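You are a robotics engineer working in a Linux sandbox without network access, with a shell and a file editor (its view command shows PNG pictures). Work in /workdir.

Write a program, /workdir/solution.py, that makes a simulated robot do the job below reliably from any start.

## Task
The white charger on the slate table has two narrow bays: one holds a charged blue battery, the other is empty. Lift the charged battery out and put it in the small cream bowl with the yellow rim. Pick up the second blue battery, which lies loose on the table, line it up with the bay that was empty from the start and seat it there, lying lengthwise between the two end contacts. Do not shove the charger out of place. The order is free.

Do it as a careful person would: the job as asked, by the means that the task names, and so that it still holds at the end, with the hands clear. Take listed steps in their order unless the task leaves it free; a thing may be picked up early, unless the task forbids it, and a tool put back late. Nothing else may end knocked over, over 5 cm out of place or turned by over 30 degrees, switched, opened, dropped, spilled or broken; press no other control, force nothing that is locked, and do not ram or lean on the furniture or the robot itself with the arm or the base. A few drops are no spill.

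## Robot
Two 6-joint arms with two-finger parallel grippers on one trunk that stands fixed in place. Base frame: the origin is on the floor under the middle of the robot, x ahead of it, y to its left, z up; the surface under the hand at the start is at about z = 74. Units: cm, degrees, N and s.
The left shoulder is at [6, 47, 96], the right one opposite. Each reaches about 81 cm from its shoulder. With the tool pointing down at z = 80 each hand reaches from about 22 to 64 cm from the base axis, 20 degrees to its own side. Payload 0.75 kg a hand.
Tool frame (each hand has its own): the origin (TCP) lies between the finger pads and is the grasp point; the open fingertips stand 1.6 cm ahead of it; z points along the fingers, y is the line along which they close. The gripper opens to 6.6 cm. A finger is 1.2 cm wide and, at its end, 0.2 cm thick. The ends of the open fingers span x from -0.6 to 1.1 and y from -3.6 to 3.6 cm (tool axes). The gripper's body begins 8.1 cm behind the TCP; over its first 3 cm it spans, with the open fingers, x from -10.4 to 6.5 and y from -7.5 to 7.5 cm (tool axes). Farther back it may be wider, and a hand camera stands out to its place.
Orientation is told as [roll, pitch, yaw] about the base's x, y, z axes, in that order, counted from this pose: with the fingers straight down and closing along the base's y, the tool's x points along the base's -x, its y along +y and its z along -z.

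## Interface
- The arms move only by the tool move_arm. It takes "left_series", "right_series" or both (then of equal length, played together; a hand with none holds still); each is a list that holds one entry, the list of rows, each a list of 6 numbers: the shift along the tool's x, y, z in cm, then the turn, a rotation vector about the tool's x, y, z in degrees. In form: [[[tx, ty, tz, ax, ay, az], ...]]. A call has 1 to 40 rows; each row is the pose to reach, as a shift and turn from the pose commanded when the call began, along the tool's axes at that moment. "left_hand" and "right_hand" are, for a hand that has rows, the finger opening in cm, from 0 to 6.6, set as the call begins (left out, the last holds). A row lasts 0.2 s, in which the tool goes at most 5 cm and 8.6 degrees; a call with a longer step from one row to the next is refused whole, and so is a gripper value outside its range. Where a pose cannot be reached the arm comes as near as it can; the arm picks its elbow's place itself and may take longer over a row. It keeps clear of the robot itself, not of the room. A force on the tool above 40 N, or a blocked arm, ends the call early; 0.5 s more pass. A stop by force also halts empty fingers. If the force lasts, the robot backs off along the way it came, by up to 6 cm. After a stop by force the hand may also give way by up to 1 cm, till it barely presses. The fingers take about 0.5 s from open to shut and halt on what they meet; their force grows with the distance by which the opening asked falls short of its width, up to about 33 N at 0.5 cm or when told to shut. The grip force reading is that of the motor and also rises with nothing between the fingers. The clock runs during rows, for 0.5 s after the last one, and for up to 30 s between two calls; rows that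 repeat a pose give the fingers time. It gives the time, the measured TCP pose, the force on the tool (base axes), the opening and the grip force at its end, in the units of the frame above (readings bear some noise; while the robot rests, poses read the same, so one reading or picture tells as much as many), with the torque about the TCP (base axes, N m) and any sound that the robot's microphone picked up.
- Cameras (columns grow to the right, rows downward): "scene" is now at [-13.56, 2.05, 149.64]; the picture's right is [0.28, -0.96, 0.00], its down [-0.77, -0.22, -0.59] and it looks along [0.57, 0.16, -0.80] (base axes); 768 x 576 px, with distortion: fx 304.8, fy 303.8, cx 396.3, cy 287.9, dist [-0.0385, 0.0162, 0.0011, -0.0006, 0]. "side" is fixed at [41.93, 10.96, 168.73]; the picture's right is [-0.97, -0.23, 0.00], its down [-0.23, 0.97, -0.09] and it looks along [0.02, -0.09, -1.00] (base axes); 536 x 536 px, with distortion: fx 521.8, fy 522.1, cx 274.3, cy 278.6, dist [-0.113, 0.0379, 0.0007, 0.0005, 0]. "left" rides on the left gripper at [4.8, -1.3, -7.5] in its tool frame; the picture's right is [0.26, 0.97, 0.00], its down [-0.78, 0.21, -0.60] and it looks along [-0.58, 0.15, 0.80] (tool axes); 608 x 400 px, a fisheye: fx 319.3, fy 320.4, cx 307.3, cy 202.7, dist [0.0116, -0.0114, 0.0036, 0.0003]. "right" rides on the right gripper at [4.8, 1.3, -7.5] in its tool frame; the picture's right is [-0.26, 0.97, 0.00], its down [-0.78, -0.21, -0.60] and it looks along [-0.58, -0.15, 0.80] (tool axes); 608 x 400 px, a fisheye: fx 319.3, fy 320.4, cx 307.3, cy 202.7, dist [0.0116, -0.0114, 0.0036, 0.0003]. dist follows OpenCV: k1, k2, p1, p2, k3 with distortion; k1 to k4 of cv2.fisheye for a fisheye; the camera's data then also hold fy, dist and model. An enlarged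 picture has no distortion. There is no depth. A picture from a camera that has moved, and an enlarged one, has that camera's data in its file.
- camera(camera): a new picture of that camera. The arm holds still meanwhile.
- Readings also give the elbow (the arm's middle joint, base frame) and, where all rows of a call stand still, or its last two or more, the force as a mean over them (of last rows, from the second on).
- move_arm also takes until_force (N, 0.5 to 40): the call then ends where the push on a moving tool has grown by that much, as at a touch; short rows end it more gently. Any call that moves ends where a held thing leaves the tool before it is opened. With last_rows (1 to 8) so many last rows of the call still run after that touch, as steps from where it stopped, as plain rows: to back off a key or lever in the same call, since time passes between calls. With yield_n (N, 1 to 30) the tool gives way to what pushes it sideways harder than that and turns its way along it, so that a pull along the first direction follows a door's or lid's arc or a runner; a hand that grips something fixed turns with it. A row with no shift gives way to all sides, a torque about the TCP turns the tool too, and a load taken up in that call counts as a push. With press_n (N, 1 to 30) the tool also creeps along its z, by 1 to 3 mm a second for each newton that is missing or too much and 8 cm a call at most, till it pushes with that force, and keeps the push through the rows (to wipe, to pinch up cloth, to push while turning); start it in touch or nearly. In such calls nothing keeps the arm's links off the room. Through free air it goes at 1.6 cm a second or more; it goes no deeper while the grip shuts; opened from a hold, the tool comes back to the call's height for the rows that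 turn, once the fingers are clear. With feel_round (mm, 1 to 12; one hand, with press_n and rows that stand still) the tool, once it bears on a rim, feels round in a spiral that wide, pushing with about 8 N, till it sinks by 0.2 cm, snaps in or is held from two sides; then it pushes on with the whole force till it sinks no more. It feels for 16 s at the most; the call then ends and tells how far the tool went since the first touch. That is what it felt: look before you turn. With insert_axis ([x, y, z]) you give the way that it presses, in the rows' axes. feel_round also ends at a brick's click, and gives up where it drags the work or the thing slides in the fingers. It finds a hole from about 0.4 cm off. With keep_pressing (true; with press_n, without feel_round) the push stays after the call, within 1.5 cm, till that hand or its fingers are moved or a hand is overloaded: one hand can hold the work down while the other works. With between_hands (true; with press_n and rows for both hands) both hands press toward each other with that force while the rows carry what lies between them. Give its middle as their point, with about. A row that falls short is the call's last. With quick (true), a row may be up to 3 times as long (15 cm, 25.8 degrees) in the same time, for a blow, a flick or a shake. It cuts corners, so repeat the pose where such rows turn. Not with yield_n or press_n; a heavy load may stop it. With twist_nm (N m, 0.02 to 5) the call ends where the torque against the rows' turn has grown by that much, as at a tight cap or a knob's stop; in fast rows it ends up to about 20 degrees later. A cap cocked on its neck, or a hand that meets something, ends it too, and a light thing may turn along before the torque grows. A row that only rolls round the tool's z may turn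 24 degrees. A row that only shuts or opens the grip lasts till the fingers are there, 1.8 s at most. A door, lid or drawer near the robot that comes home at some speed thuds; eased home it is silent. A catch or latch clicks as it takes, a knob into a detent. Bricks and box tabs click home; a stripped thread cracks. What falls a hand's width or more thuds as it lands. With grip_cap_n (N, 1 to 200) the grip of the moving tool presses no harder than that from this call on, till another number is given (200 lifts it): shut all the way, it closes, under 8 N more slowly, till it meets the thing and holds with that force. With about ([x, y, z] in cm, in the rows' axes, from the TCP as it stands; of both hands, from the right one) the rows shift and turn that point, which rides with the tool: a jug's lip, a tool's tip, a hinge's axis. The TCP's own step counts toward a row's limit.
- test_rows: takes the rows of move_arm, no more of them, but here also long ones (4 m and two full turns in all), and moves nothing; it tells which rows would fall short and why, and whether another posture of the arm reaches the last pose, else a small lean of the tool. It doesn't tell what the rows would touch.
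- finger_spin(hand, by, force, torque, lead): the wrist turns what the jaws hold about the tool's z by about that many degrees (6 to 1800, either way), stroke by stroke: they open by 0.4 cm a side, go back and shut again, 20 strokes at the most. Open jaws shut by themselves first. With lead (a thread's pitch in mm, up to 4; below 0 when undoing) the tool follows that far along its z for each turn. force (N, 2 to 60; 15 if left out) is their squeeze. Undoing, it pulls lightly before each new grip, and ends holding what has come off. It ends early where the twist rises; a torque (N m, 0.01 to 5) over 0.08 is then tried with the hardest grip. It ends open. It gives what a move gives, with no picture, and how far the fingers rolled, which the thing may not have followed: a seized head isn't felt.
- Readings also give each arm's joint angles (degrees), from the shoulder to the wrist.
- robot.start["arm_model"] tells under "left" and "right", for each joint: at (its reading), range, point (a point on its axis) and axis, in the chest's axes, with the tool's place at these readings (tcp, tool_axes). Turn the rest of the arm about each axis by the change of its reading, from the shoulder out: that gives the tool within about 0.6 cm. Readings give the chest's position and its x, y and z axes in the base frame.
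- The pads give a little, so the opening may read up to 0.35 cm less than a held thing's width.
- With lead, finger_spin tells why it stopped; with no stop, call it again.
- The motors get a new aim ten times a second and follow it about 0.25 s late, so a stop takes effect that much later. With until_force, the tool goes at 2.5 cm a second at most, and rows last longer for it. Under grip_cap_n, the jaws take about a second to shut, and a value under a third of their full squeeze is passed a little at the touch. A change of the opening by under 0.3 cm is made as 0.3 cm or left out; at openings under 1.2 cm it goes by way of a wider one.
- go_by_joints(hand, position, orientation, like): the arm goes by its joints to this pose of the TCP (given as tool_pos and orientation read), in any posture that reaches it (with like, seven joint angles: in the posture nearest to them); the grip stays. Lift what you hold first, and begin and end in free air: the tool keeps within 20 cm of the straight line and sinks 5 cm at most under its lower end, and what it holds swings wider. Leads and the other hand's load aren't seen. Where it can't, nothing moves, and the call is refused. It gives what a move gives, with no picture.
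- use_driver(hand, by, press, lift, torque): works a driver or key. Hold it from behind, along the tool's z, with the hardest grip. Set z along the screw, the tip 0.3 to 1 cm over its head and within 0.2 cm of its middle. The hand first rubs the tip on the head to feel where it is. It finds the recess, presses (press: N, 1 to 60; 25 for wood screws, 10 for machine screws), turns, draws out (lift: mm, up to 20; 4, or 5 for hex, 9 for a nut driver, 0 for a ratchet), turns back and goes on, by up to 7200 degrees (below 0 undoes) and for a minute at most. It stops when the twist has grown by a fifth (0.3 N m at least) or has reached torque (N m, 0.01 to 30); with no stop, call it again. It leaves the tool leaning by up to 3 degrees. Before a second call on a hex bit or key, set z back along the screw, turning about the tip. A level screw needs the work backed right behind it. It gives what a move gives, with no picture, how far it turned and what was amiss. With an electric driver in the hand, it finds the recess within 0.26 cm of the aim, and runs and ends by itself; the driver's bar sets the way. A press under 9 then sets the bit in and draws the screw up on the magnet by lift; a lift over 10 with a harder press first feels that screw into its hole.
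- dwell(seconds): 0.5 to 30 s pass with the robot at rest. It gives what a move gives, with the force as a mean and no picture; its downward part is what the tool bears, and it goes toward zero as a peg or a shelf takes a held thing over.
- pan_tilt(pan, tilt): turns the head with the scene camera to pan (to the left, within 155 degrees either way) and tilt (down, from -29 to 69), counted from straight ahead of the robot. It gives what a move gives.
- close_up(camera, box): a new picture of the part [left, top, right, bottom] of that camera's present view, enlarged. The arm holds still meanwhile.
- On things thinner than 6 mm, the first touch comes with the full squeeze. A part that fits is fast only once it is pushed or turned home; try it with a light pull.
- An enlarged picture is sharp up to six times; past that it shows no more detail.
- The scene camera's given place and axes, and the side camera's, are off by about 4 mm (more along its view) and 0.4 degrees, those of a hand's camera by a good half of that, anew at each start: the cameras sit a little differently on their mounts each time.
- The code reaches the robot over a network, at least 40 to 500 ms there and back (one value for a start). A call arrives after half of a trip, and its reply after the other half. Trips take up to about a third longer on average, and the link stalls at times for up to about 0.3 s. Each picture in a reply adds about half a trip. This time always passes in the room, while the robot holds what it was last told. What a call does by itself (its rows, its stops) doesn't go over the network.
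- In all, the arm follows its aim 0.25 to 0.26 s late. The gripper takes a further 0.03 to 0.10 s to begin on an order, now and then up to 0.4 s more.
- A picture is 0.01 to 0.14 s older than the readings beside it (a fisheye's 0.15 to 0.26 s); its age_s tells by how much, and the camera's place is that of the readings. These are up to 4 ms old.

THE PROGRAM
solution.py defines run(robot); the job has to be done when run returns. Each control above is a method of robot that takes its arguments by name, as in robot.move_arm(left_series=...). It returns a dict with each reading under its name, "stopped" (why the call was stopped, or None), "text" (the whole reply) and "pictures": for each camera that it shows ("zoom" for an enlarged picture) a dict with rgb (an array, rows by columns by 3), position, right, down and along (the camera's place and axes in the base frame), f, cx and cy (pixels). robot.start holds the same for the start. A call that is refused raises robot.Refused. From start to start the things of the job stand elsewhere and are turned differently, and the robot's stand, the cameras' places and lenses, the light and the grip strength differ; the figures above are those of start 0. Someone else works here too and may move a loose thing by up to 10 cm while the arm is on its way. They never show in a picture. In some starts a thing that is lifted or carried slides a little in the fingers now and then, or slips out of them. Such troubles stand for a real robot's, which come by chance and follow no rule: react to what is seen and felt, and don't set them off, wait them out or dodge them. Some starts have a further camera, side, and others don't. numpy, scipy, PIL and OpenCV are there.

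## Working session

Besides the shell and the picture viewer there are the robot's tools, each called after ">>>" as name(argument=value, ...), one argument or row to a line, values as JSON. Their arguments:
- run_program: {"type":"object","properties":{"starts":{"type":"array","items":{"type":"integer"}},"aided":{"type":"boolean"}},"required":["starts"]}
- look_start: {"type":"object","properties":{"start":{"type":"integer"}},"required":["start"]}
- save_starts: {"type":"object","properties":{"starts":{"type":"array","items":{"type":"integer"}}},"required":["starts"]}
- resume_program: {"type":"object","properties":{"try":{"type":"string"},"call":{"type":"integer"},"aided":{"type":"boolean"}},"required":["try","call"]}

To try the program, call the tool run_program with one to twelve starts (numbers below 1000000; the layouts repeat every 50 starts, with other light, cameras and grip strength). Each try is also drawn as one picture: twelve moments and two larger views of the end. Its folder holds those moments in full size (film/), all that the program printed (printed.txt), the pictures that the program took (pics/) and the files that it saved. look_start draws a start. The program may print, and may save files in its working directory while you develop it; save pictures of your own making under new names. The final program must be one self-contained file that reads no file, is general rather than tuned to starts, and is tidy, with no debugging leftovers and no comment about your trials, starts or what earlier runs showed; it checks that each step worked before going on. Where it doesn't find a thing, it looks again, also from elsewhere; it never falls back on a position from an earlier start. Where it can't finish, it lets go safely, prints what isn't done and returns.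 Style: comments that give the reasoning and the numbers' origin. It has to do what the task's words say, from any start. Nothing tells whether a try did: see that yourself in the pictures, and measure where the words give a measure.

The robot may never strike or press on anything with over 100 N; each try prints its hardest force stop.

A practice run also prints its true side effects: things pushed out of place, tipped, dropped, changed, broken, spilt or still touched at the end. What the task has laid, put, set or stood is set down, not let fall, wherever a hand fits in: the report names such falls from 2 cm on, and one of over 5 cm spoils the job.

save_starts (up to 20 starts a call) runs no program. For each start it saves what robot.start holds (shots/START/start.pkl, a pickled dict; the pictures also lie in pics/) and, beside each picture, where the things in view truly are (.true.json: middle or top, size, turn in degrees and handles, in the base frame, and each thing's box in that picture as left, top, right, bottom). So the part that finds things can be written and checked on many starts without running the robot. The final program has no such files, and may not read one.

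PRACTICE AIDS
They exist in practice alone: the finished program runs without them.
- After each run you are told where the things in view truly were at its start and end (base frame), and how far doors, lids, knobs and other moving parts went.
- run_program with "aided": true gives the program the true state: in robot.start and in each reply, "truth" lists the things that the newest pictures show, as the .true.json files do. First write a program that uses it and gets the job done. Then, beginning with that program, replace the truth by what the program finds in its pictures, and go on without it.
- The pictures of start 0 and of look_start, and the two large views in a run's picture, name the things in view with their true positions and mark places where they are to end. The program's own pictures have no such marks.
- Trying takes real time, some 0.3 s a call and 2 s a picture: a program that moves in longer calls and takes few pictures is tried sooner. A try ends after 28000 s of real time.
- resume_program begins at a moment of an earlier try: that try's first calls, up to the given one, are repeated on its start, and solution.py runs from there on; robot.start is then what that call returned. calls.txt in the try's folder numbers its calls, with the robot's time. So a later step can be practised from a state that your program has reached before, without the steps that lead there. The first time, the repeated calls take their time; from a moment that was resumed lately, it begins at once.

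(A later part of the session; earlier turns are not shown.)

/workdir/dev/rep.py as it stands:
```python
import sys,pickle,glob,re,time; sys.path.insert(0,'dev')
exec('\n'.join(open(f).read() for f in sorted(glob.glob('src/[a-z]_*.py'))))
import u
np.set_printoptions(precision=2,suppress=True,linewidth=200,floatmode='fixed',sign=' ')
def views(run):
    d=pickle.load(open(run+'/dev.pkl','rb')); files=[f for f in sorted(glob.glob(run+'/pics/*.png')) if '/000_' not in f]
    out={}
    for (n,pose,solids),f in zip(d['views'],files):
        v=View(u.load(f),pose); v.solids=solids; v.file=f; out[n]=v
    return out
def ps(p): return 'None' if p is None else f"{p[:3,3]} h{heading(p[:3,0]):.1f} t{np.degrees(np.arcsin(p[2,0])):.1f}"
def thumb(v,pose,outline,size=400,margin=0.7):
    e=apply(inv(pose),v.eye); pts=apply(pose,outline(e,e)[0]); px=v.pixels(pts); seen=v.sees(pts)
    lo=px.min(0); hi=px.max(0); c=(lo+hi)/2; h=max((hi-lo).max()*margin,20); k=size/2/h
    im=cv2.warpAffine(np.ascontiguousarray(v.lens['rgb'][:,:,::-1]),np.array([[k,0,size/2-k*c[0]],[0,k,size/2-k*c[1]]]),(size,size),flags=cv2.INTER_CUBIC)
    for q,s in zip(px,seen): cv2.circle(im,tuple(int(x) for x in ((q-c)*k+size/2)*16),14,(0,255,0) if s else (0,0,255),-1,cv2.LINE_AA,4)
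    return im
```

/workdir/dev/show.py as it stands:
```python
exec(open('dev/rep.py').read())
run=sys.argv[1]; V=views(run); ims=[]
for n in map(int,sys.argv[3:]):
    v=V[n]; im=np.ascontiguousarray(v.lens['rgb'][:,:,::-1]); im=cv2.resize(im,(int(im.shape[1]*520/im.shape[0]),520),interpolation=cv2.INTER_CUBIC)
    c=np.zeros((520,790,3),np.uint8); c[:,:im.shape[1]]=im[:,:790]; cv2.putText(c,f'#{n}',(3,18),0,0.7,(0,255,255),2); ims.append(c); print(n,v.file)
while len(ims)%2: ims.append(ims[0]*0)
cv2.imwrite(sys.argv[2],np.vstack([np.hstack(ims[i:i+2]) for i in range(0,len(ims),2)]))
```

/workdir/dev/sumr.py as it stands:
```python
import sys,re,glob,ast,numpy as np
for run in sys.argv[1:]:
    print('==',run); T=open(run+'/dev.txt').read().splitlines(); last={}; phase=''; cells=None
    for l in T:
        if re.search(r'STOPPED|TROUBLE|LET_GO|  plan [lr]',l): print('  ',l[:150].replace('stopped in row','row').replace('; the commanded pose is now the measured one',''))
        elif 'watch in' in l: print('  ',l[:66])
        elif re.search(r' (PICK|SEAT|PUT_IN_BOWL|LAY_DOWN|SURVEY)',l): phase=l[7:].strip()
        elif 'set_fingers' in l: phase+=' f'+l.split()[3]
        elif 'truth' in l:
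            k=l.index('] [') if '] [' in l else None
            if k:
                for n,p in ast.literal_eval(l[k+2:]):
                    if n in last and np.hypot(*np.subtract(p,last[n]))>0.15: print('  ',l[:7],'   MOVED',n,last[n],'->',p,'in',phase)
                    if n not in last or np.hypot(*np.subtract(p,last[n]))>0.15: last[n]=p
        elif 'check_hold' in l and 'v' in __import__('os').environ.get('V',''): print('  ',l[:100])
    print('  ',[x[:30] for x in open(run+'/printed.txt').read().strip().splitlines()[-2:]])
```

```bash
cd /workdir && python3 dev/sumr.py runs/015_start* | cut -c1-110 | head -150
```

```text
== runs/015_start10
     18.0   plan right grip axis [-0.82  0.00  0.57] pitch 35 roll 0 
     66.6   watch in bay frame [-0.36  0.39  3.62] h-0.1 t-0.1 held [
     72.3   watch in bay frame [ 0.29  0.33  2.29] h-0.8 t0.4 held [ 
     75.3   watch in bay frame [ 0.17  0.10  1.08] h0.4 t2.1 held [ 0
     77.8   watch in bay frame [ 0.14  0.07  0.90] h0.5 t1.2 held [ 0
     83.9   plan right grip axis [-0.91  0.00  0.42] pitch 25 roll 0 
    132.5   plan left grip axis [ 1.00 -0.00 -0.09] pitch 5 roll 0 
   ['Done: the loose cell seated in', 'Done: the charged cell in the ']
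== runs/015_start11
     18.4   plan right grip axis [-0.94  0.00  0.34] pitch 20 roll 0 
     35.1   plan right grip axis [-0.94  0.00  0.34] pitch 20 roll 0 
     44.8   plan right grip axis [-0.94  0.00  0.34] pitch 20 roll 0 
     82.2   watch in bay frame [ 0.04  0.11  3.61] h-0.6 t-0.6 held [
     88.1   watch in bay frame [ 0.14  0.23  1.87] h0.1 t2.9 held [-0
     91.0   watch in bay frame [-0.12  0.06  0.73] h-0.4 t0.6 held [ 
     96.7   plan right grip axis [-0.97  0.00  0.26] pitch 15 roll 0 
    125.4     MOVED rger [44.6, -5.0] -> [44.8, -5.2] in PICK charged right f1.9 f0
    146.5   plan left grip axis [ 1.00 -0.00 -0.09] pitch 5 roll 0 
   ['Done: the loose cell seated in', 'Done: the charged cell in the ']
== runs/015_start12
     18.7   plan right grip axis [-0.98  0.00  0.17] pitch 10 roll 0 
     39.6 LET_GO loose right
     39.6 TROUBLE Trouble('the cell is not where it was expected')
     58.5   plan right grip axis [-0.97  0.00  0.26] pitch 15 roll 0 
     91.1   watch in bay frame [-0.18  0.11  3.35] h-0.7 t-1.1 held [
     94.9   watch in bay frame [ 0.19  0.30  1.94] h-0.5 t1.5 held [-
     98.1   watch in bay frame [-0.02 -0.03  0.54] h-0.2 t0.9 held [-
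    104.2   plan right grip axis [-1.00  0.00  0.09] pitch 5 roll 0 
    146.5   plan left grip axis [-1.00  0.00  0.09] pitch 5 roll 0 
   ['Done: the loose cell seated in', 'Done: the charged cell in the ']
== runs/015_start15
     17.4   plan right grip axis [-0.94  0.00  0.34] pitch 20 roll 0 
     59.0   watch in bay frame [-0.44  0.14  3.31] h0.4 t0.7 held [ 0
     62.4   watch in bay frame [ 0.16  0.23  2.19] h0.0 t0.0 held [ 0
     67.6   watch in bay frame [ 0.21  0.30  2.14] h0.3 t0.8 held [ 0
     70.5   watch in bay frame [ 0.10  0.09  0.96] h-0.4 t-0.2 held [
     76.1   plan right grip axis [-0.97  0.00  0.26] pitch 15 roll 0 
     98.9     MOVED rger [44.6, -5.0] -> [44.7, -4.8] in PICK charged right f1.9 f0
    120.0   plan left grip axis [ 1.00 -0.00 -0.09] pitch 5 roll 0 
    137.2 LET_GO charged left
    137.2 TROUBLE Trouble('the cell is not where it was expected')
    150.3   plan left grip axis [-0.71  0.00  0.71] pitch 45 roll 15 
    177.0 LET_GO charged left
    177.0 TROUBLE Trouble('the cell is not where it was expected')
    189.6   plan right grip axis [-0.71  0.00  0.71] pitch 45 roll 15 
    216.2 LET_GO charged right
    216.2 TROUBLE Trouble('the cell is not where it was expected')
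    231.6   plan left grip axis [-0.71  0.00  0.71] pitch 45 roll 15 
    255.2 LET_GO charged left
    255.2 TROUBLE Trouble('the cell is not where it was expected')
    268.4   plan right grip axis [-0.71  0.00  0.71] pitch 45 roll 15 
    284.7 LET_GO charged right
    284.7 TROUBLE Trouble('the cell is not where it was expected')
    308.2 TROUBLE Trouble('the charged cell is out of reach')
    327.1   plan left grip axis [-0.97  0.00  0.26] pitch 15 roll -15 
    339.4   plan left grip axis [-0.71  0.00  0.71] pitch 45 roll 15 
    365.7 LET_GO charged left
    365.7 TROUBLE Trouble('the cell is not where it was expected')
    389.1 TROUBLE Trouble('the charged cell is out of reach')
    409.7 TROUBLE Trouble('the charged cell is out of reach')
    430.1 TROUBLE Trouble('the charged cell is out of reach')
    449.2   plan left grip axis [-0.94  0.00  0.34] pitch 20 roll -15 
    461.5   plan right grip axis [-0.71  0.00  0.71] pitch 45 roll 15 
    483.1 LET_GO charged right
    483.1 TROUBLE Trouble('the cell is not where it was expected')
    507.1 TROUBLE Trouble('the charged cell is out of reach')
   ['Done: the loose cell seated in', 'NOT DONE: the charged cell in ']
== runs/015_start16
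     17.8   plan right grip axis [-0.97  0.00  0.26] pitch 15 roll 0 
     53.7   watch in bay frame [-0.37 -0.03  3.23] h0.3 t0.1 held [ 0
     57.3   watch in bay frame [ 0.24  0.32  2.23] h-0.5 t0.0 held [ 
     60.4   watch in bay frame [ 0.22  0.21  1.10] h-0.8 t0.3 held [ 
     62.8   watch in bay frame [ 0.24  0.24  1.08] h-1.3 t0.9 held [ 
     65.2   watch in bay frame [ 0.25  0.23  1.06] h-1.4 t1.3 held [ 
     67.5   watch in bay frame [ 0.26  0.23  1.05] h-1.2 t1.6 held [ 
     69.9   watch in bay frame [ 0.26  0.23  1.05] h-1.1 t1.6 held [ 
     72.3   watch in bay frame [ 0.27  0.22  1.04] h-0.9 t1.7 held [ 
     75.7   watch in bay frame [ 0.39  0.44  2.46] h0.7 t1.1 held [ 0
     78.8   watch in bay frame [ 0.13  0.07  0.75] h0.3 t0.2 held [ 0
     84.1   plan right grip axis [-0.98  0.00  0.17] pitch 10 roll 0 
    121.8   plan left grip axis [-1.00  0.00  0.09] pitch 5 roll 0 
   ['Done: the loose cell seated in', 'Done: the charged cell in the ']
== runs/015_start19
     21.7   plan right grip axis [-0.97  0.00  0.26] pitch 15 roll 0 
     71.0   watch in bay frame [-0.32  0.15  3.61] h-0.6 t0.1 held [ 
     78.2   watch in bay frame [ 0.09  0.13  1.64] h0.1 t0.3 held [ 0
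     82.3   watch in bay frame [-0.12 -0.00  0.64] h0.0 t-0.4 held [ 
     89.4   plan right grip axis [-0.97  0.00  0.26] pitch 15 roll 0 
    135.4   plan left grip axis [-1.00  0.00  0.09] pitch 5 roll 0 
    150.8 LET_GO charged left
    150.8 TROUBLE Trouble('the cell is not where it was expected')
    166.2   plan left grip axis [ 0.94 -0.00 -0.34] pitch 20 roll -10 
   ['Done: the loose cell seated in', 'Done: the charged cell in the ']
== runs/015_start20
     18.9   plan right grip axis [-0.94  0.00  0.34] pitch 20 roll 0 
     69.1   watch in bay frame [-0.26 -0.09  3.02] h-0.7 t0.1 held [ 
     74.8   watch in bay frame [ 0.17  0.20  1.88] h0.2 t0.8 held [ 0
     78.0   watch in bay frame [ 0.13  0.03  0.85] h0.2 t0.5 held [ 0
     83.8   plan right grip axis [-0.98  0.00  0.17] pitch 10 roll 0 
    110.8     MOVED rger [44.7, -5.0] -> [44.7, -4.7] in PICK charged right f1.9 f0
    125.5   plan left grip axis [-1.00  0.00  0.09] pitch 5 roll 0 
   ['Done: the loose cell seated in', 'Done: the charged cell in the ']
== runs/015_start21
     16.7   plan right grip axis [ 0.91 -0.00 -0.42] pitch 25 roll 0 
     49.7   watch in bay frame [-0.19  0.08  3.79] h-179.8 t2.3 held 
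     53.2   watch in bay frame [ 0.27  0.22  2.08] h179.4 t-0.7 held 
     55.5   watch in bay frame [-0.02 -0.05  0.95] h179.2 t1.0 held [
     60.9   plan right grip axis [-0.91  0.00  0.42] pitch 25 roll 0 
    110.7   plan left grip axis [ 1.00 -0.00 -0.09] pitch 5 roll 0 
   ['Done: the loose cell seated in', 'Done: the charged cell in the ']
== runs/015_start22
     17.8 TROUBLE Trouble('the charger is not where it was')
     30.8 TROUBLE Trouble('the charger is not where it was')
     43.1 TROUBLE Trouble('the charger is not where it was')
     55.6 TROUBLE Trouble('the charger is not where it was')
     68.6 TROUBLE Trouble('the charger is not where it was')
     81.6 TROUBLE Trouble('the charger is not where it was')
     93.9 TROUBLE Trouble('the charger is not where it was')
    106.5 TROUBLE Trouble('the charger is not where it was')
    119.4 TROUBLE Trouble('the charger is not where it was')
    132.3 TROUBLE Trouble('the charger is not where it was')
    144.6 TROUBLE Trouble('the charger is not where it was')
    157.0 TROUBLE Trouble('the charger is not where it was')
   ['NOT DONE: the loose cell seate', 'NOT DONE: the charged cell in ']
== runs/015_start23
     19.7   plan right grip axis [-0.94  0.00  0.34] pitch 20 roll 0 
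     65.4   watch in bay frame [-0.28  0.11  3.44] h0.1 t0.5 held [ 0
     70.8   watch in bay frame [ 0.16  0.16  1.85] h-0.0 t0.9 held [ 
     74.0   watch in bay frame [ 0.06 -0.11  0.63] h0.2 t0.1 held [ 0
     80.0   plan right grip axis [-0.98  0.00  0.17] pitch 10 roll 0 
    121.5   plan left grip axis [-1.00  0.00  0.09] pitch 5 roll 0 
   ['Done: the loose cell seated in', 'Done: the charged cell in the ']
== runs/015_start24
     21.3   plan right grip axis [-0.87  0.00  0.50] pitch 30 roll 10 
     70.4   watch in bay frame [-0.06  0.04  3.52] h-1.2 t-0.3 held [
     75.2   watch in bay frame [ 0.13  0.17  1.79] h0.4 t0.4 held [ 0
     79.5   watch in bay frame [-0.08 -0.11  0.55] h1.9 t4.9 held [ 0
     86.5   plan right grip axis [-0.91  0.00  0.42] pitch 25 roll 0 
    138.5   plan left grip axis [ 1.00 -0.00 -0.09] pitch 5 roll 0 
   ['Done: the loose cell seated in', 'Done: the charged cell in the ']
== runs/015_start9
     19.7   plan right grip axis [-0.82  0.00  0.57] pitch 35 roll 0 
     70.7   watch in bay frame [-0.33  0.23  3.53] h0.2 t-0.7 held [ 
     76.9   watch in bay frame [ 0.16  0.23  1.94] h0.2 t0.7 held [ 0
     80.5   watch in bay frame [ 0.01  0.02  0.72] h0.5 t0.3 held [ 0
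     86.8   plan right grip axis [-0.91  0.00  0.42] pitch 25 roll 0 
    115.9     MOVED rger [49.7, -5.0] -> [49.7, -4.8] in PICK charged right f1.9 f0
    139.2   plan left grip axis [ 1.00 -0.00 -0.09] pitch 5 roll 0 
   ['Done: the loose cell seated in', 'Done: the charged cell in the ']
```

```bash
cd /workdir && head -40 runs/015_start22/dev.txt | cut -c1-170; python3 dev/show.py runs/015_start22 /tmp/a.png 9 11
```

```text
   1.3       truth [([46.2, -7.1, 76.7], -90.0, 9), ([38.1, -18.3, 74.7], 63.0, 0)] [('bowl', [42.7, 10.4]), ('rger', [44.6, -5.0])]
   1.3     fit#2 finger 96/102 [  34.44    7.19  101.95] h179.7 t0.5 moved [ 0.07  0.02 -0.24 -0.02 -0.01 -0.11]
   1.3       truth [([46.2, -7.1, 76.7], -90.0, 9), ([38.1, -18.3, 74.7], 63.0, 0)] [('bowl', [42.7, 10.4]), ('rger', [44.6, -5.0])]
   1.3     fit#3 finger 102/102 [ 36.96 -19.06  94.85] h-179.9 t0.5 moved [ 0.04 -0.06 -0.22  0.02  0.01 -0.06]
   1.3 SURVEY
   6.1   travel left to [  36.00   36.00  104.00] err [-0.10 -0.05 -0.16  0.29  0.16  0.04] q [20 -7 99  0 88 20] 
  10.3   travel right to [ 36.00 -36.00 104.00] err [-0.04 -0.03  0.08 -0.23 -0.03 -0.06] q [20 -7 99  0 88 20] 
  11.1       truth [([46.2, -7.1, 76.7], -90.0, 9), ([38.1, -18.3, 74.7], 63.0, 0)] [('bowl', [42.7, 10.4]), ('rger', [44.6, -5.0])]
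  11.1       truth [([46.2, -7.1, 76.7], -90.0, 9), ([38.1, -18.3, 74.7], 63.0, 0)] [('bowl', [42.7, 10.4]), ('rger', [44.6, -5.0])]
  11.1     fit#9 charger 167/170 [44.21 -5.51 76.56] h-0.1 t0.9 moved [-0.59  0.09  0.56 -0.17 -0.87 -0.15]
  11.1     fit#9 charger 123/170 [36.66 -5.45 76.33] h179.1 t0.4 moved [-0.44  0.15  0.33 -1.28  0.41 -0.90]
  11.1     fit#9 charger 203/206 [43.98 -5.47 76.86] h-0.1 t0.6 moved [-0.42  0.53  0.86  0.03 -0.59  5.94]
  11.1     fit#9 charger 135/206 [36.49 -5.40 76.57] h178.8 t0.7 moved [-0.25 -0.21  0.57 -1.31  0.78  4.83]
  11.1     fit#9 charger 167/170 [44.16 -5.48 76.62] h-0.0 t0.8 moved [-0.24  0.92  0.62  0.16 -0.83 11.99]
  11.1     fit#9 charger 123/170 [36.57 -5.36 76.46] h178.1 t0.6 moved [-0.30 -0.56  0.46 -2.03  0.86 10.07]
  11.1     bowl#9 [ 42.50  10.00  74.00] h0.0 t0.0
  17.8   travel left to [ 46.76   7.88  90.67] err [ 0.12 -0.07  0.13 -0.16 -0.28 -0.18] q [ 34  32  77  33  56 -71] 
  17.8       truth [([46.2, -7.1, 76.7], -90.0, 9), ([38.1, -18.3, 74.7], 63.0, 0)] [('bowl', [42.7, 10.4]), ('rger', [44.6, -5.0])]
  17.8     fit#11 charger 77/202 [43.29 -1.33 76.44] h-88.7 t3.8 moved [-0.16  0.21  0.44 -3.82 -0.27 -4.68]
  17.8     fit#11 charger 23/152 [ 42.66   6.26  75.95] h95.8 t-0.9 moved [ 0.01  0.14 -0.05 -0.86 -0.27 -0.19]
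  17.8     fit#11 charger 58/165 [42.73 -1.48 76.27] h-82.7 t4.7 moved [-0.72  0.06  0.27 -3.78 -6.07 -4.51]
  17.8     fit#11 charger 27/142 [ 41.63   5.45  75.55] h102.9 t4.4 moved [-0.22 -0.54 -0.45  4.34  0.96  0.93]
  17.8     fit#11 charger 60/164 [43.00 -1.04 76.75] h-80.3 t3.8 moved [-0.85  0.50  0.75 -1.88 -8.05 -8.03]
  17.8     fit#11 charger 25/143 [ 41.58   5.73  75.98] h104.8 t4.8 moved [ 0.11 -0.06 -0.02  5.21 -0.61 -3.25]
  17.8       truth [([46.2, -7.1, 76.7], -90.0, 9), ([38.1, -18.3, 74.7], 63.0, 0)] [('bowl', [42.7, 10.4]), ('rger', [44.6, -5.0])]
  17.8     fit#12 charger 81/205 [43.28 -1.32 76.46] h-88.6 t3.8 moved [-0.18  0.22  0.46 -3.79 -0.39 -4.57]
  17.8     fit#12 charger 39/161 [ 42.38   5.54  75.83] h98.2 t4.5 moved [-0.27 -0.58 -0.17  4.06  3.87  2.30]
  17.8     fit#12 charger 80/169 [43.16 -1.60 76.15] h-88.5 t4.6 moved [ -0.29  -0.06   0.15  -4.51  -0.89 -10.51]
  17.8     fit#12 charger 34/146 [ 42.13   6.36  76.28] h104.2 t1.1 moved [ 0.28  0.37  0.28  0.34  3.17  2.18]
  17.8     fit#12 charger 80/205 [43.28 -1.32 76.45] h-88.7 t3.8 moved [-0.18  0.61  0.45 -3.81 -0.11  1.34]
  17.8     fit#12 charger 27/161 [ 43.45   6.43  76.26] h89.2 t-8.1 moved [-0.01  0.67  0.26 -8.13 -2.11 -0.64]
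  17.8 TROUBLE Trouble('the charger is not where it was')
  17.8 SURVEY
  24.1   travel left to [  36.00   36.00  104.00] err [-0.01  0.08  0.05  0.15 -0.21 -0.16] q [20 -7 99  0 88 20] 
  24.1       truth [([46.2, -7.1, 76.7], -90.0, 9), ([38.1, -18.3, 74.7], 63.0, 0)] [('bowl', [42.7, 10.4]), ('rger', [44.6, -5.0])]
  24.1       truth [([46.2, -7.1, 76.7], -90.0, 9), ([38.1, -18.3, 74.7], 63.0, 0)] [('bowl', [42.7, 10.4]), ('rger', [44.6, -5.0])]
  24.1     fit#15 charger 167/170 [44.23 -5.51 76.54] h-0.2 t0.9 moved [-0.57  0.09  0.54 -0.11 -0.86 -0.15]
  24.1     fit#15 charger 127/170 [36.70 -5.45 76.30] h179.1 t0.7 moved [-0.40  0.15  0.30 -1.34  0.75 -0.90]
  24.1     fit#15 charger 203/206 [44.00 -5.48 76.84] h-0.0 t0.6 moved [-0.40  0.52  0.84  0.06 -0.57  5.95]
  24.1     fit#15 charger 140/206 [36.50 -5.40 76.58] h178.8 t0.9 moved [-0.24 -0.21  0.58 -1.34  0.98  4.83]
9 runs/015_start22/pics/011_zoom.png
11 runs/015_start22/pics/014_zoom.png
```

```bash
cd /workdir && wc -l src/*.py && cat src/a_head.py src/b_vision.py
```

```text
  143 src/a_head.py
  452 src/b_vision.py
  237 src/c_arm.py
  562 src/d_job.py
 1394 total
"""Swap the batteries ("cells") of a two-bay charger.

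The head camera finds charger, bowl and cells to about a centimetre. All finer work
is done with the hand cameras, by fitting 3-D outlines of the known things to the
edges in a picture. One hand seats the loose cell while the other hand's camera
watches from the side; then the charged cell goes to the bowl, by way of the table
where no single arm reaches both. Every step is checked and, if need be, redone.

Units are cm and degrees. A pose is a 4 x 4 matrix in the base frame.
"""
import contextlib
import itertools

import cv2
import numpy as np
from scipy.ndimage import correlate1d, maximum_filter1d
from scipy.spatial import ConvexHull
from scipy.spatial.transform import Rotation

# ---- Sizes of the things, measured in enlarged pictures -----------------------------
TABLE_Z = 74.0                      # given with the robot
WORK_AREA = ((18, 76), (-48, 38))   # x and y range of the table that the arms can serve
DECK_X, DECK_Z = 18.0, 84.0         # front edge and top of the robot's own deck

# Cell frame: origin in the middle, x from the white end to the blue end.
CELL_R, CELL_HALF, BAND_X = 0.715, 2.45, -1.15

# Charger frame: origin in the middle of the top face, x from the display to the bays.
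CHARGER_HALF, CHARGER_H, EDGE_R = (5.85, 5.0), 2.0, 0.62
DISPLAY_X, DISPLAY_Y = (-4.85, -2.85), 2.25
LAMP_X, LAMP_Y, LAMP_R, LAMP_H = -3.85, 3.6, 0.39, 0.09
BAY_X, BAY_Y = 1.55, 2.2
BAY_HALF = (2.65, 0.85)             # inside: a cell has 0.2 of play each way lengthwise
WALL, RAIL_H, CONTACT_H = 0.3, 0.5, 1.2
CORD_H = 8.0                        # the cord arches this high behind the charger

BOWL_R, BOWL_H, BOWL_FLOOR = 7.4, 5.6, 0.5

# Hand frame: the tool's axes, with the origin midway between the fingers' ends.
TIP_IN_TOOL = (0.3, 0.0, 1.6)
TIP_HALF, TIP_THICK = 0.51, 0.16
WIDE_OPEN = 6.6

EX, EY, EZ = np.eye(3)
DOWN = np.diag([-1.0, 1.0, -1.0])   # tool axes at orientation [0, 0, 0]


class Trouble(Exception):
    """A step did not work. The job looks afresh and tries again."""


# ---- Geometry -----------------------------------------------------------------------
def unit(v):
    return v / (np.linalg.norm(v, axis=-1, keepdims=True) + 1e-12)


def turn(rotvec):
    return cv2.Rodrigues(np.radians(np.asarray(rotvec, float)))[0]


def rotvec_of(rotation):
    return Rotation.from_matrix(rotation).as_rotvec(degrees=True)


def wrap(angle):
    return (angle + 180) % 360 - 180


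def heading(v):
    return np.degrees(np.arctan2(v[1], v[0]))


def frame(rotation=np.eye(3), place=(0, 0, 0)):
    pose = np.eye(4)
    pose[:3, :3], pose[:3, 3] = rotation, place
    return pose


def level(place, yaw):
    return frame(turn(EZ * yaw), place)


def inv(pose):
    return frame(pose[:3, :3].T, -pose[:3, :3].T @ pose[:3, 3])


def apply(pose, points):
    return np.asarray(points, float) @ pose[:3, :3].T + pose[:3, 3]


def shifted(pose, shift):
    return frame(pose[:3, :3], pose[:3, 3] + shift)


def nudged(pose, change):
    """The pose shifted by change[:3] and turned about its own origin by change[3:]."""
    return frame(turn(change[3:]) @ pose[:3, :3], pose[:3, 3] + change[:3])


def change_between(pose, goal):
    """The change for which nudged(pose, change) is the goal."""
    return np.r_[goal[:3, 3] - pose[:3, 3], rotvec_of(goal[:3, :3] @ pose[:3, :3].T)]


def apart(a, b):
    """Distance between two poses as seen from above."""
    return np.linalg.norm(a[:2, 3] - b[:2, 3])


def rolled(cell, roll, up=EZ):
    """The same cell, its frame turned about the axis to stand upright and then by roll."""
    x = cell[:3, 0]
    y = unit(np.cross(up, x))
    return frame(np.stack([x, y, np.cross(x, y)], 1) @ turn(EX * roll), cell[:3, 3])


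def eased(rows):
    """Shares of a way that needs so many rows at full pace, slowing down to its end."""
    return np.sin(np.linspace(0, np.pi / 2, int(1.5 * rows) + 3)[1:])


def corners(*ranges):
    return np.array(list(itertools.product(*ranges)), float)


def solid(points):
    """A convex body, as the planes of its faces."""
    return ConvexHull(points).equations


def unhidden(points, eye, solids):
    """Which points can be seen from the eye, past the solids."""
    seen = np.ones(len(points), bool)
    for planes in solids:
        height = planes[:, :3] @ eye + planes[:, 3]
        slope = (points - eye) @ planes[:, :3].T
        crossing = -height / np.where(np.abs(slope) < 1e-9, 1e-9, slope)
        enters = np.where(slope < 0, crossing, 0).max(1)
        leaves = np.where(slope >= 0, crossing, 1).min(1)
        seen &= np.maximum(enters, 0) >= np.minimum(leaves, 1)
    return seen


# ---- Pictures -----------------------------------------------------------------------
class View:
    """A picture, the camera's pose (x right, y down, z along) and what blocks its sight."""

    def __init__(self, picture, pose=None, solids=()):
        self.lens = picture
        axes = np.array([picture["right"], picture["down"], picture["along"]]).T
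        told = frame(Rotation.from_matrix(axes).as_matrix(), picture["position"])
        self.pose = told if pose is None else pose
        self.solids = list(solids)
        # Slate and charger are both grey, so the median tint is the camera's colour cast.
        rgb = picture["rgb"].astype(np.float32)
        some = rgb[::4, ::4].reshape(-1, 3)
        some = some[(some.mean(1) > 40) & (some.max(1) < 245)]
        if len(some):
            rgb /= np.median(some / some.mean(1, keepdims=True), axis=0)
        self.rgb = rgb

    @property
    def eye(self):
        return self.pose[:3, 3]

    def pixels(self, points, pose=None):
        lens = self.lens
        x, y, z = np.moveaxis(apply(inv(self.pose if pose is None else pose), points), -1, 0)
        if lens.get("model") == "fisheye":
            r = np.hypot(x, y) + 1e-12
            angle = np.arctan2(r, z)
            gain = angle * np.polyval([*lens["dist"][::-1], 1], angle ** 2) / r
            x, y = x * gain, y * gain
        else:
            x, y = x / np.maximum(z, 1e-3), y / np.maximum(z, 1e-3)
            if lens.get("dist") is not None:
                k1, k2, p1, p2, k3 = lens["dist"]
                r2 = x * x + y * y
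                gain = np.polyval([k3, k2, k1, 1], r2)
                x, y = (x * gain + 2 * p1 * x * y + p2 * (r2 + 2 * x * x),
                        y * gain + 2 * p2 * x * y + p1 * (r2 + 2 * y * y))
        return np.stack([lens["cx"] + lens["f"] * x,
                         lens["cy"] + lens.get("fy", lens["f"]) * y], -1)

    def px_per_cm(self, point):
        return self.lens["f"] / np.linalg.norm(point - self.eye)

    def covers(self, pixels):
        size = np.array(self.rgb.shape[1::-1])
        return ((pixels > 3) & (pixels < size - 4)).all(-1)

    def sees(self, points):
        flat = points.reshape(-1, 3)
        seen = self.covers(self.pixels(flat)) & unhidden(flat, self.eye, self.solids)
        return seen.reshape(points.shape[:-1])

    def colours(self, pixels, blur=0):
        rgb = cv2.GaussianBlur(self.rgb, (0, 0), blur) if blur > 0.4 else self.rgb
        pixels = pixels.astype(np.float32)
        return cv2.remap(rgb, pixels[..., 0], pixels[..., 1], cv2.INTER_LINEAR,
                         borderMode=cv2.BORDER_REPLICATE)

    def from_above(self, area, z, step):
        """The picture laid on the plane at height z: grid points, colours, visibility."""
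        xs, ys = (np.arange(low, high, step) for low, high in area)
        grid = np.stack(np.meshgrid(xs, ys, [z], indexing="ij"), -1)[:, :, 0]
        seen = self.sees(grid)
        middle = grid[seen].mean(0) if seen.any() else grid.mean((0, 1))
        return grid, self.colours(self.pixels(grid), 0.4 * step * self.px_per_cm(middle)), seen

    def box_round(self, points, square):
        """A box in this picture that holds the points, for an enlargement."""
        pixels, size = self.pixels(points), np.array(self.rgb.shape[1::-1])
        low, high = pixels.min(0), pixels.max(0)
        span = np.maximum(high - low, size[0] / 6)      # sharp up to six times
        span = np.minimum(span.max(), size.min()) if square else np.minimum(span, size)
        low = np.clip((low + high - span) / 2, 0, size - span)
        return [int(v) for v in (*low, *(low + span))]


def along_sight(view, point, z):
    """The point at height z that the view shows in the same place."""
    return view.eye + (point - view.eye) * (z - view.eye[2]) / (point[2] - view.eye[2])


def around(place, radius):
    return [(v - radius, v + radius) for v in place[:2]]


# Tints are taken relative to brightness, which makes them hold in light and shade.
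def bright(c):
    return c.mean(-1)


def green(c):
    return (c[..., 1] - (c[..., 0] + c[..., 2]) / 2) / (bright(c) + 10)


def blue(c):
    return (c[..., 2] - c[..., 0]) / (bright(c) + 10)


def yellow(c):
    return (np.minimum(c[..., 0], c[..., 1]) - c[..., 2]) / (bright(c) + 10)


# Kinds of edge: each rates the step from the colour inside an outline to that outside.
def dark_edge(inner, outer):
    return (bright(outer) - bright(inner)) * (bright(inner) < 0.85 * bright(outer))


def light_edge(inner, outer):
    return dark_edge(outer, inner)


def green_edge(inner, outer):
    return (bright(outer) - bright(inner)) * (green(inner) - green(outer) > 0.012)


def band_edge(inner, outer):
    """The cell's white band: brighter than the table, and creamier than the charger."""
    brighter = bright(outer) < 0.85 * bright(inner)
    return np.linalg.norm(inner - outer, axis=-1) * (brighter | (blue(outer) - blue(inner) > 0.015))


def blue_edge(inner, outer):
    return np.linalg.norm(inner - outer, axis=-1) * (blue(inner) - blue(outer) > 0.05)


# ---- Outlines: rows of points, each with its tangent, outward direction and kind ------
def line(a, b, outward, kind, count):
    a, b = np.array(a, float), np.array(b, float)
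    points = a + (b - a) * (np.arange(count)[:, None] + 0.5) / count
    return (points, np.tile(unit(b - a), (count, 1)), np.tile(outward, (count, 1)),
            np.full(count, kind))


def rod_side(a, b, radius, outward, kind, count, eye):
    """The line along which a rod with the axis a-b turns away from the eye."""
    points, along, _, kinds = line(a, b, outward, kind, count)
    to_eye = eye - points[0] - along[0] * ((eye - points[0]) @ along[0])
    sideways = unit(np.cross(along[0], to_eye))
    sideways *= np.sign(sideways @ outward)
    lean = min(radius / np.linalg.norm(to_eye), 0.99)
    normal = unit(to_eye) * lean + sideways * np.sqrt(1 - lean ** 2)
    return points + radius * normal, along, np.tile(normal, (count, 1)), kinds


def arc(centre, u, v, radius, half_angle, kind, count, outward=None):
    angle = np.radians(half_angle * ((2 * np.arange(count)[:, None] + 1) / count - 1))
    radial = np.cos(angle) * u + np.sin(angle) * v
    return (centre + radius * radial, np.cos(angle) * v - np.sin(angle) * u,
            radial if outward is None else np.tile(outward, (count, 1)), np.full(count, kind))


def joined(parts):
    return [np.concatenate(column) for column in zip(*parts)]


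def charger_outline(eye, first_eye):
    """Display, lamps and the body's rounded top edges. Edges that face the camera are
    left out; first_eye decides which, so that the list stays the same during a fit."""
    (near, far), (half_x, half_y), r = DISPLAY_X, CHARGER_HALF, EDGE_R
    parts = []
    for s, x in ((-1, near), (1, far)):
        parts.append(line([x, 0.1 - DISPLAY_Y, 0], [x, DISPLAY_Y - 0.1, 0], s * EX, green_edge, 24))
        parts.append(line([near + 0.1, s * DISPLAY_Y, 0], [far - 0.1, s * DISPLAY_Y, 0],
                          s * EY, green_edge, 12))
        lamp = np.array([LAMP_X, s * LAMP_Y, 0])
        rim = arc(lamp, EX, EY, LAMP_R, 180, dark_edge, 16)
        rim[0][:, 2] = LAMP_H * (rim[2] @ (first_eye - lamp) < 0)   # its far side stands up
        parts.append(rim)
        if s * first_eye[1] < half_y:
            y, x = s * (half_y - r), half_x - r - 0.2
            parts.append(rod_side([-x, y, -r], [x, y, -r], r, s * EY + 0.3 * EZ,
                                  light_edge, 36, eye))
        if s * first_eye[0] < half_x:
            x, y = s * (half_x - r), half_y - r - 0.2
            parts.append(rod_side([x, -y, -r], [x, y, -r], r, s * EX + 0.3 * EZ,
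                                  light_edge, 30, eye))
    return joined(parts)


def cell_outline(eye, first_eye):
    """Both sides, the near half of the band's border, and of each end the half that
    stands against the background: the far one if the end's face is in sight."""
    facing = unit(eye * [0, 1, 1])
    across = np.cross(EX, facing)
    parts = [arc(EX * BAND_X, facing, across, CELL_R, 60, blue_edge, 14, -EX)]
    for s, kind in ((1, blue_edge), (-1, band_edge)):
        half = -facing if s * first_eye[0] > CELL_HALF else facing
        parts.append(arc(s * EX * CELL_HALF, half, across, CELL_R, 60, kind, 14, s * EX))
    for side in (across, -across):
        parts.append(rod_side(EX * (BAND_X + 0.1), EX * (CELL_HALF - 0.1), CELL_R, side,
                              blue_edge, 22, eye))
        parts.append(rod_side(EX * (0.1 - CELL_HALF), EX * (BAND_X - 0.1), CELL_R, side,
                              band_edge, 6, eye))
    return joined(parts)


def finger_outline(_, __):
    """The ends of the wide open fingers as their own camera sees them."""
    parts = []
    for s in (1, -1):
        outer = np.array([TIP_HALF, s * (WIDE_OPEN / 2 + TIP_THICK), 0])
        near, far = corners((TIP_HALF, -TIP_HALF), [s * WIDE_OPEN / 2], [0])
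        back, pad = np.array([0.198, s * 0.439, -1]), np.array([-0.333, s * 0.088, -1])
        parts += [line(outer + 0.15 * back, outer + 2.6 * back, s * EY, dark_edge, 20),
                  line(outer, near, EZ, dark_edge, 3),
                  line(near - 0.1 * EX, far + 0.1 * EX, -s * EY, dark_edge, 8),
                  line(far + 0.15 * pad, far + 3 * pad, -s * EY, dark_edge, 20)]
    return joined(parts)


def finger_solids(hand, opening):
    """Each finger as a wedge and the block behind it, from three of its cross-sections."""
    solids = []
    for s in (1, -1):
        tip, root, base = (corners(xs, s * (opening / 2 + np.array(ys)), [z]) for xs, ys, z in (
            ((-0.55, 0.55), (0, 0.2), 0.05), ((-2.05, 1.5), (0.4, 2.3), -4.5),
            ((-2.1, 1.5), (0.85, 4.0), -9.7)))
        knuckle = corners((-2.05, 1.5), [s * (opening / 2 + 3.4)], [-4.5])
        solids += [solid(apply(hand, np.vstack(part))) for part in ((tip, root), (root, knuckle, base))]
    return solids


def bay_solids(charger):
    """The contacts at the ends of both bays, and the rails along their sides."""
    (half_x, half_y), wall = BAY_HALF, np.array([0, WALL])
    boxes = []
    for y, s in itertools.product((BAY_Y, -BAY_Y), (1, -1)):
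        boxes += [corners(BAY_X + s * (half_x + wall), (y - half_y, y + half_y), (0, CONTACT_H + 0.05)),
                  corners((BAY_X - half_x, BAY_X + half_x), y + s * (half_y + wall), (0, RAIL_H + 0.05))]
    return [solid(apply(charger, box)) for box in boxes]


def cell_solid(cell):
    return solid(apply(cell, corners((-2.7, 2.7), (-0.85, 0.85), (-0.85, 0.85))))


# ---- Fitting an outline to the edges in pictures --------------------------------------
def find_edges(view, pixels, normals, kinds, reach):
    """Along each normal, the offset of the best edge of its kind within reach (pixels)."""
    step = max(0.5, reach / 30)
    count = int(reach / step) + 8
    offsets = np.arange(-count, count + 1) * step
    lines = pixels[:, None] + offsets[:, None] * normals[:, None]
    along = normals[:, None, ::-1] * [-1, 1]
    colours = np.mean([view.colours(lines + k * along) for k in range(-2, 3)], axis=0)
    taps = np.arange(-7, 8)
    weights = np.maximum(taps, 0) * np.exp(-taps ** 2 / 12.5)   # half a Gaussian's slope
    outer = correlate1d(colours, weights / weights.sum(), axis=1)
    inner = correlate1d(colours, weights[::-1] / weights.sum(), axis=1)
    rating = np.zeros(colours.shape[:2])
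    for kind in set(kinds):
        rating[kinds == kind] = kind(inner[kinds == kind], outer[kinds == kind])
    best = 8 + np.argmax((rating * np.exp(-0.5 * (offsets / reach) ** 2))[:, 8:-8], axis=1)
    before, peak, after = (rating[np.arange(len(best)), best + k] for k in (-1, 0, 1))
    between = 0.5 * (before - after) / np.minimum(before - 2 * peak + after, -1e-6)
    found = (peak > 4) & (best > 8) & (best < len(offsets) - 9)     # 4 is above the grain
    return offsets[best] + step * np.clip(between, -1, 1), found


def fit(views, outline, guess, spread, reach):
    """Move a thing from its guessed pose until its outline lies on the pictures' edges.

    spread says how far the guess may be off, as shift and turn along the thing's own
    axes; reach (cm) is how far edges are sought at first. Returns the pose and the
    number of outline points that lie on an edge and that are in sight.
    """
    spread = np.array(spread, float)
    first_eyes = [apply(inv(guess), view.eye) for view in views]

    def pose_at(x):
        return guess @ nudged(np.eye(4), x)

    def shape(x, k):
        pose = pose_at(x)
        points, along, outward, kinds = outline(apply(inv(pose), views[k].eye), first_eyes[k])
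        return apply(pose, points), along @ pose[:3, :3].T, outward @ pose[:3, :3].T, kinds

    def misses(x):
        return np.concatenate([
            ((views[k].pixels(shape(x, k)[0]) - edge) * normals).sum(1)[found]
            for k, (edge, normals, found) in enumerate(matches)])

    x = np.zeros(6)
    widest = max(3.0, reach * max(view.px_per_cm(guess[:3, 3]) for view in views))
    for pixel_reach in [widest, *np.geomspace(widest, 3, 6), 3]:
        matches, in_sight = [], 0
        for k, view in enumerate(views):
            points, along, outward, kinds = shape(x, k)
            pixels = view.pixels(points)
            normals = unit(view.pixels(points + 0.01 * along) - pixels)[:, ::-1] * [-1, 1]
            side = ((view.pixels(points + 0.01 * outward) - pixels) * normals).sum(1)
            normals *= np.where(side < 0, -1, 1)[:, None]
            offsets, found = find_edges(view, pixels, normals, kinds, pixel_reach)
            seen = view.sees(points)
            in_sight += seen.sum()
            matches.append((pixels + offsets[:, None] * normals, normals, found & seen))
        miss = misses(x)
        slopes = np.stack([(misses(x + 1e-3 * e) - miss) / 1e-3 for e in np.eye(6)], 1)
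        step = np.zeros(6)
        for scale in np.geomspace(pixel_reach, max(pixel_reach / 5, 0.8), 6):
            weight = (1 + ((miss + slopes @ step) / scale) ** 2) ** -2 / max(scale, 1) ** 2
            step = -np.linalg.solve(slopes.T @ (weight[:, None] * slopes) + np.diag(spread ** -2),
                                    slopes.T @ (weight * miss) + x / spread ** 2)
        x += step
    return pose_at(x), int((np.abs(misses(x)) < 1.3).sum()), int(in_sight)


# ---- Finding things from scratch ------------------------------------------------------
def fit_charger(view, guesses, spread, reach):
    """The charger's pose, or None unless a fair part of its outline is in sight and
    nearly all of that lies on edges."""
    fits = [fit([view], charger_outline, guess, spread, reach) for guess in guesses]
    good = [(2 * hits - in_sight, pose) for pose, hits, in_sight in fits
            if hits >= max(60, 0.72 * in_sight)]
    return max(good, key=lambda pair: pair[0])[1] if good else None


def charger_guesses(view, area):
    """The best few matches of the charger's top view, in brightness and in green."""
    step, half = 0.4, 23        # the pattern is 18 cm wide: the body and some table
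    grid, colours, seen = view.from_above(area, TABLE_Z + CHARGER_H, step)
    if seen.sum() < 500:
        return []
    maps = [np.where(seen, m, np.median(m[seen])).astype(np.float32)
            for m in (np.log(bright(colours) + 10), np.clip(green(colours), -0.05, 0.15))]
    offsets = np.stack(np.mgrid[-half:half + 1, -half:half + 1], -1) * step
    matches = []
    for yaw in range(0, 360, 6):
        x, y = np.moveaxis(offsets @ turn(EZ * yaw)[:2, :2], -1, 0)
        body = (abs(x) < CHARGER_HALF[0]) & (abs(y) < CHARGER_HALF[1])
        display = (x > DISPLAY_X[0]) & (x < DISPLAY_X[1]) & (abs(y) < DISPLAY_Y)
        lamps = np.hypot(x - LAMP_X, abs(y) - LAMP_Y) < LAMP_R + 0.1
        score = sum(cv2.matchTemplate(m, pattern.astype(np.float32), cv2.TM_CCOEFF_NORMED)
                    for m, pattern in zip(maps, (body - 0.3 * display - lamps, display)))
        i, j = np.unravel_index(np.argmax(score), score.shape)
        matches.append((score[i, j], level(grid[i + half, j + half], yaw)))
    return [pose for _, pose in sorted(matches, key=lambda m: -m[0])[:3]]


def find_charger(view, area):
    """Display and lamps look the same after half a turn, so each guess is tried both ways."""
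    ways = np.eye(4), level([2 * LAMP_X, 0, 0], 180)
    guesses = [guess @ way for guess in charger_guesses(view, area) for way in ways]
    return fit_charger(view, guesses, [1, 1, 1, 4, 4, 4], 1.0)


def find_bowl(view, area):
    """The bowl's foot: where a circle of its size is yellower than just outside of it."""
    step = 0.25
    grid, colours, seen = view.from_above([(a - 9, b + 9) for a, b in area],
                                          TABLE_Z + BOWL_H, step)
    tint = cv2.dilate(yellow(colours), np.ones((3, 3)))     # the rim is thin
    edge = int(9 / step)

    def ring(image, radius, angle):
        i, j = edge + np.round(radius / step * np.array([np.cos(angle), np.sin(angle)])).astype(int)
        return image[i:i + len(image) - 2 * edge, j:j + image.shape[1] - 2 * edge]

    votes = voters = 0
    for angle in np.linspace(0, 2 * np.pi, 48, endpoint=False):
        both = ring(seen, BOWL_R - 0.3, angle) & ring(seen, BOWL_R + 1.2, angle)
        rise = ring(tint, BOWL_R - 0.3, angle) - ring(tint, BOWL_R + 1.2, angle)
        votes = votes + both * np.clip(rise / 0.25, -1, 1)
        voters = voters + both
    score = cv2.GaussianBlur(votes / np.maximum(voters, 20), (0, 0), 1.5)
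    i, j = np.unravel_index(np.argmax(score), score.shape)
    if score[i, j] < 0.5:
        return None
    return level(grid[i + edge, j + edge] - EZ * BOWL_H, 0)


def blue_spots(view, area, z):
    """The middles of patches that are bluer than their surroundings, largest first."""
    step = 0.25
    grid, colours, seen = view.from_above(area, z, step)
    tint = np.clip(128 + 100 * blue(colours), 0, 255).astype(np.uint8)
    excess = (tint.astype(float) - np.maximum(cv2.medianBlur(tint, 31), 120)) / 100
    mask = (seen & (excess > 0.2)).astype(np.uint8)
    mask = cv2.morphologyEx(mask, cv2.MORPH_CLOSE, np.ones((3, 3)))     # bridge highlights
    count, labels = cv2.connectedComponents(mask)
    patches = sorted((grid[labels == k] for k in range(1, count)), key=len, reverse=True)
    # The blue part covers 5 cm2, more when seen aslant and less when partly hidden.
    return [p.mean(0) for p in patches if 1.2 < len(p) * step ** 2 < 20]


def on_cell(view, poses, xs, ys):
    """Colours and visibility of points so far along and across each of the cells."""
    poses = np.array(poses)
    centre, axis = poses[:, None, :3, 3], poses[:, None, :3, 0]
    across = unit(np.cross(axis, view.eye - centre))
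    x, y = corners(xs, ys, [0])[:, :2].T[:, :, None]
    height = np.sqrt(np.maximum(CELL_R ** 2 - y ** 2, 0))
    points = centre + x * axis + y * across + height * np.cross(across, axis)
    blur = 0.08 * view.px_per_cm(poses[0, :3, 3])
    return view.colours(view.pixels(points), blur), view.sees(points)


def cell_likeness(view, poses):
    """For each pose, up to 1: blue where a cell there would be blue, and not round it."""
    def blue_share(xs, ys):
        colours, seen = on_cell(view, poses, xs, ys)
        blueness = np.clip((blue(colours) - 0.08) / 0.2, 0, 1)
        return (blueness * seen).sum(1) / np.maximum(seen.sum(1), 0.4 * seen.shape[1])

    body, on_top = np.linspace(BAND_X + 0.2, CELL_HALF - 0.2, 8), (-0.45, 0, 0.45)
    ends = BAND_X - 0.6, BAND_X - 0.25, CELL_HALF + 0.25, CELL_HALF + 0.6
    return blue_share(body, on_top) - 0.5 * (blue_share(body, (-1, 1)) + blue_share(ends, on_top))


def flipped(cell):
    """The cell with the same blue part, but with its white end on the other side."""
    return cell @ level([BAND_X + CELL_HALF, 0, 0], 180)


def find_cells(view, area, z):
    """The cells that lie level at about this height, the clearest first. The white end
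    is taken to be the brighter one, which may be wrong on anything but the dark table."""
    blue_middle, found = (BAND_X + CELL_HALF) / 2, []
    for spot in blue_spots(view, area, z)[:6]:
        poses = [level(spot, yaw) @ frame(place=[x - blue_middle, y, 0]) for yaw, x, y in
                 corners(range(0, 180, 8), np.arange(-0.9, 1, 0.3), (-0.25, 0, 0.25))]
        likeness = cell_likeness(view, poses)
        cell = poses[np.argmax(likeness)]
        both = [cell, flipped(cell)]
        glow = bright(on_cell(view, both, (-2.1, -1.8, -1.5), (-0.3, 0, 0.3))[0]).mean(1)
        if likeness.max() > 0.4 and all(apart(cell, other) > 1.3 for _, other in found):
            found.append((likeness.max(), both[np.argmax(glow)]))
    return [cell for _, cell in sorted(found, key=lambda pair: -pair[0])]


def fit_cell(view, guess, changes, spread, either_way=False):
    """A cell's exact pose, or None. The outline is fitted from the guess, and also from
    that one of the changes to it which suits the colours best."""
    poses = [guess @ nudged(np.eye(4), change) for change in changes]
    size = np.linalg.norm(changes / np.maximum(abs(changes).max(0), 1e-6), axis=1)
    starts = [guess, poses[np.argmax(cell_likeness(view, poses) - 0.06 * size)]]
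    if either_way:
        starts.append(flipped(starts[1]))
    pose, hits, in_sight = max((fit([view], cell_outline, start, spread, 0.4) for start in starts),
                               key=lambda result: result[1])
    return pose if hits >= max(25, 0.5 * in_sight) else None


def refind_cell(view, guess, seated=False, either_way=False):
    """The exact pose of a cell that is within about a centimetre of the guess, or None.
    In a bay the rails blur its sides, and with them its distance, so it is taken to lie
    level at the guess's height."""
    changes = corners(np.arange(-1.5, 1.6, 0.25), np.arange(-0.75, 0.8, 0.25), [0],
                      [0], [0], range(-10, 11, 5))
    height, tilt = (0.01, 0.1) if seated else (0.5, 6)
    return fit_cell(view, guess, changes, [0.5, 0.5, height, 0.01, tilt, 6], either_way)
```

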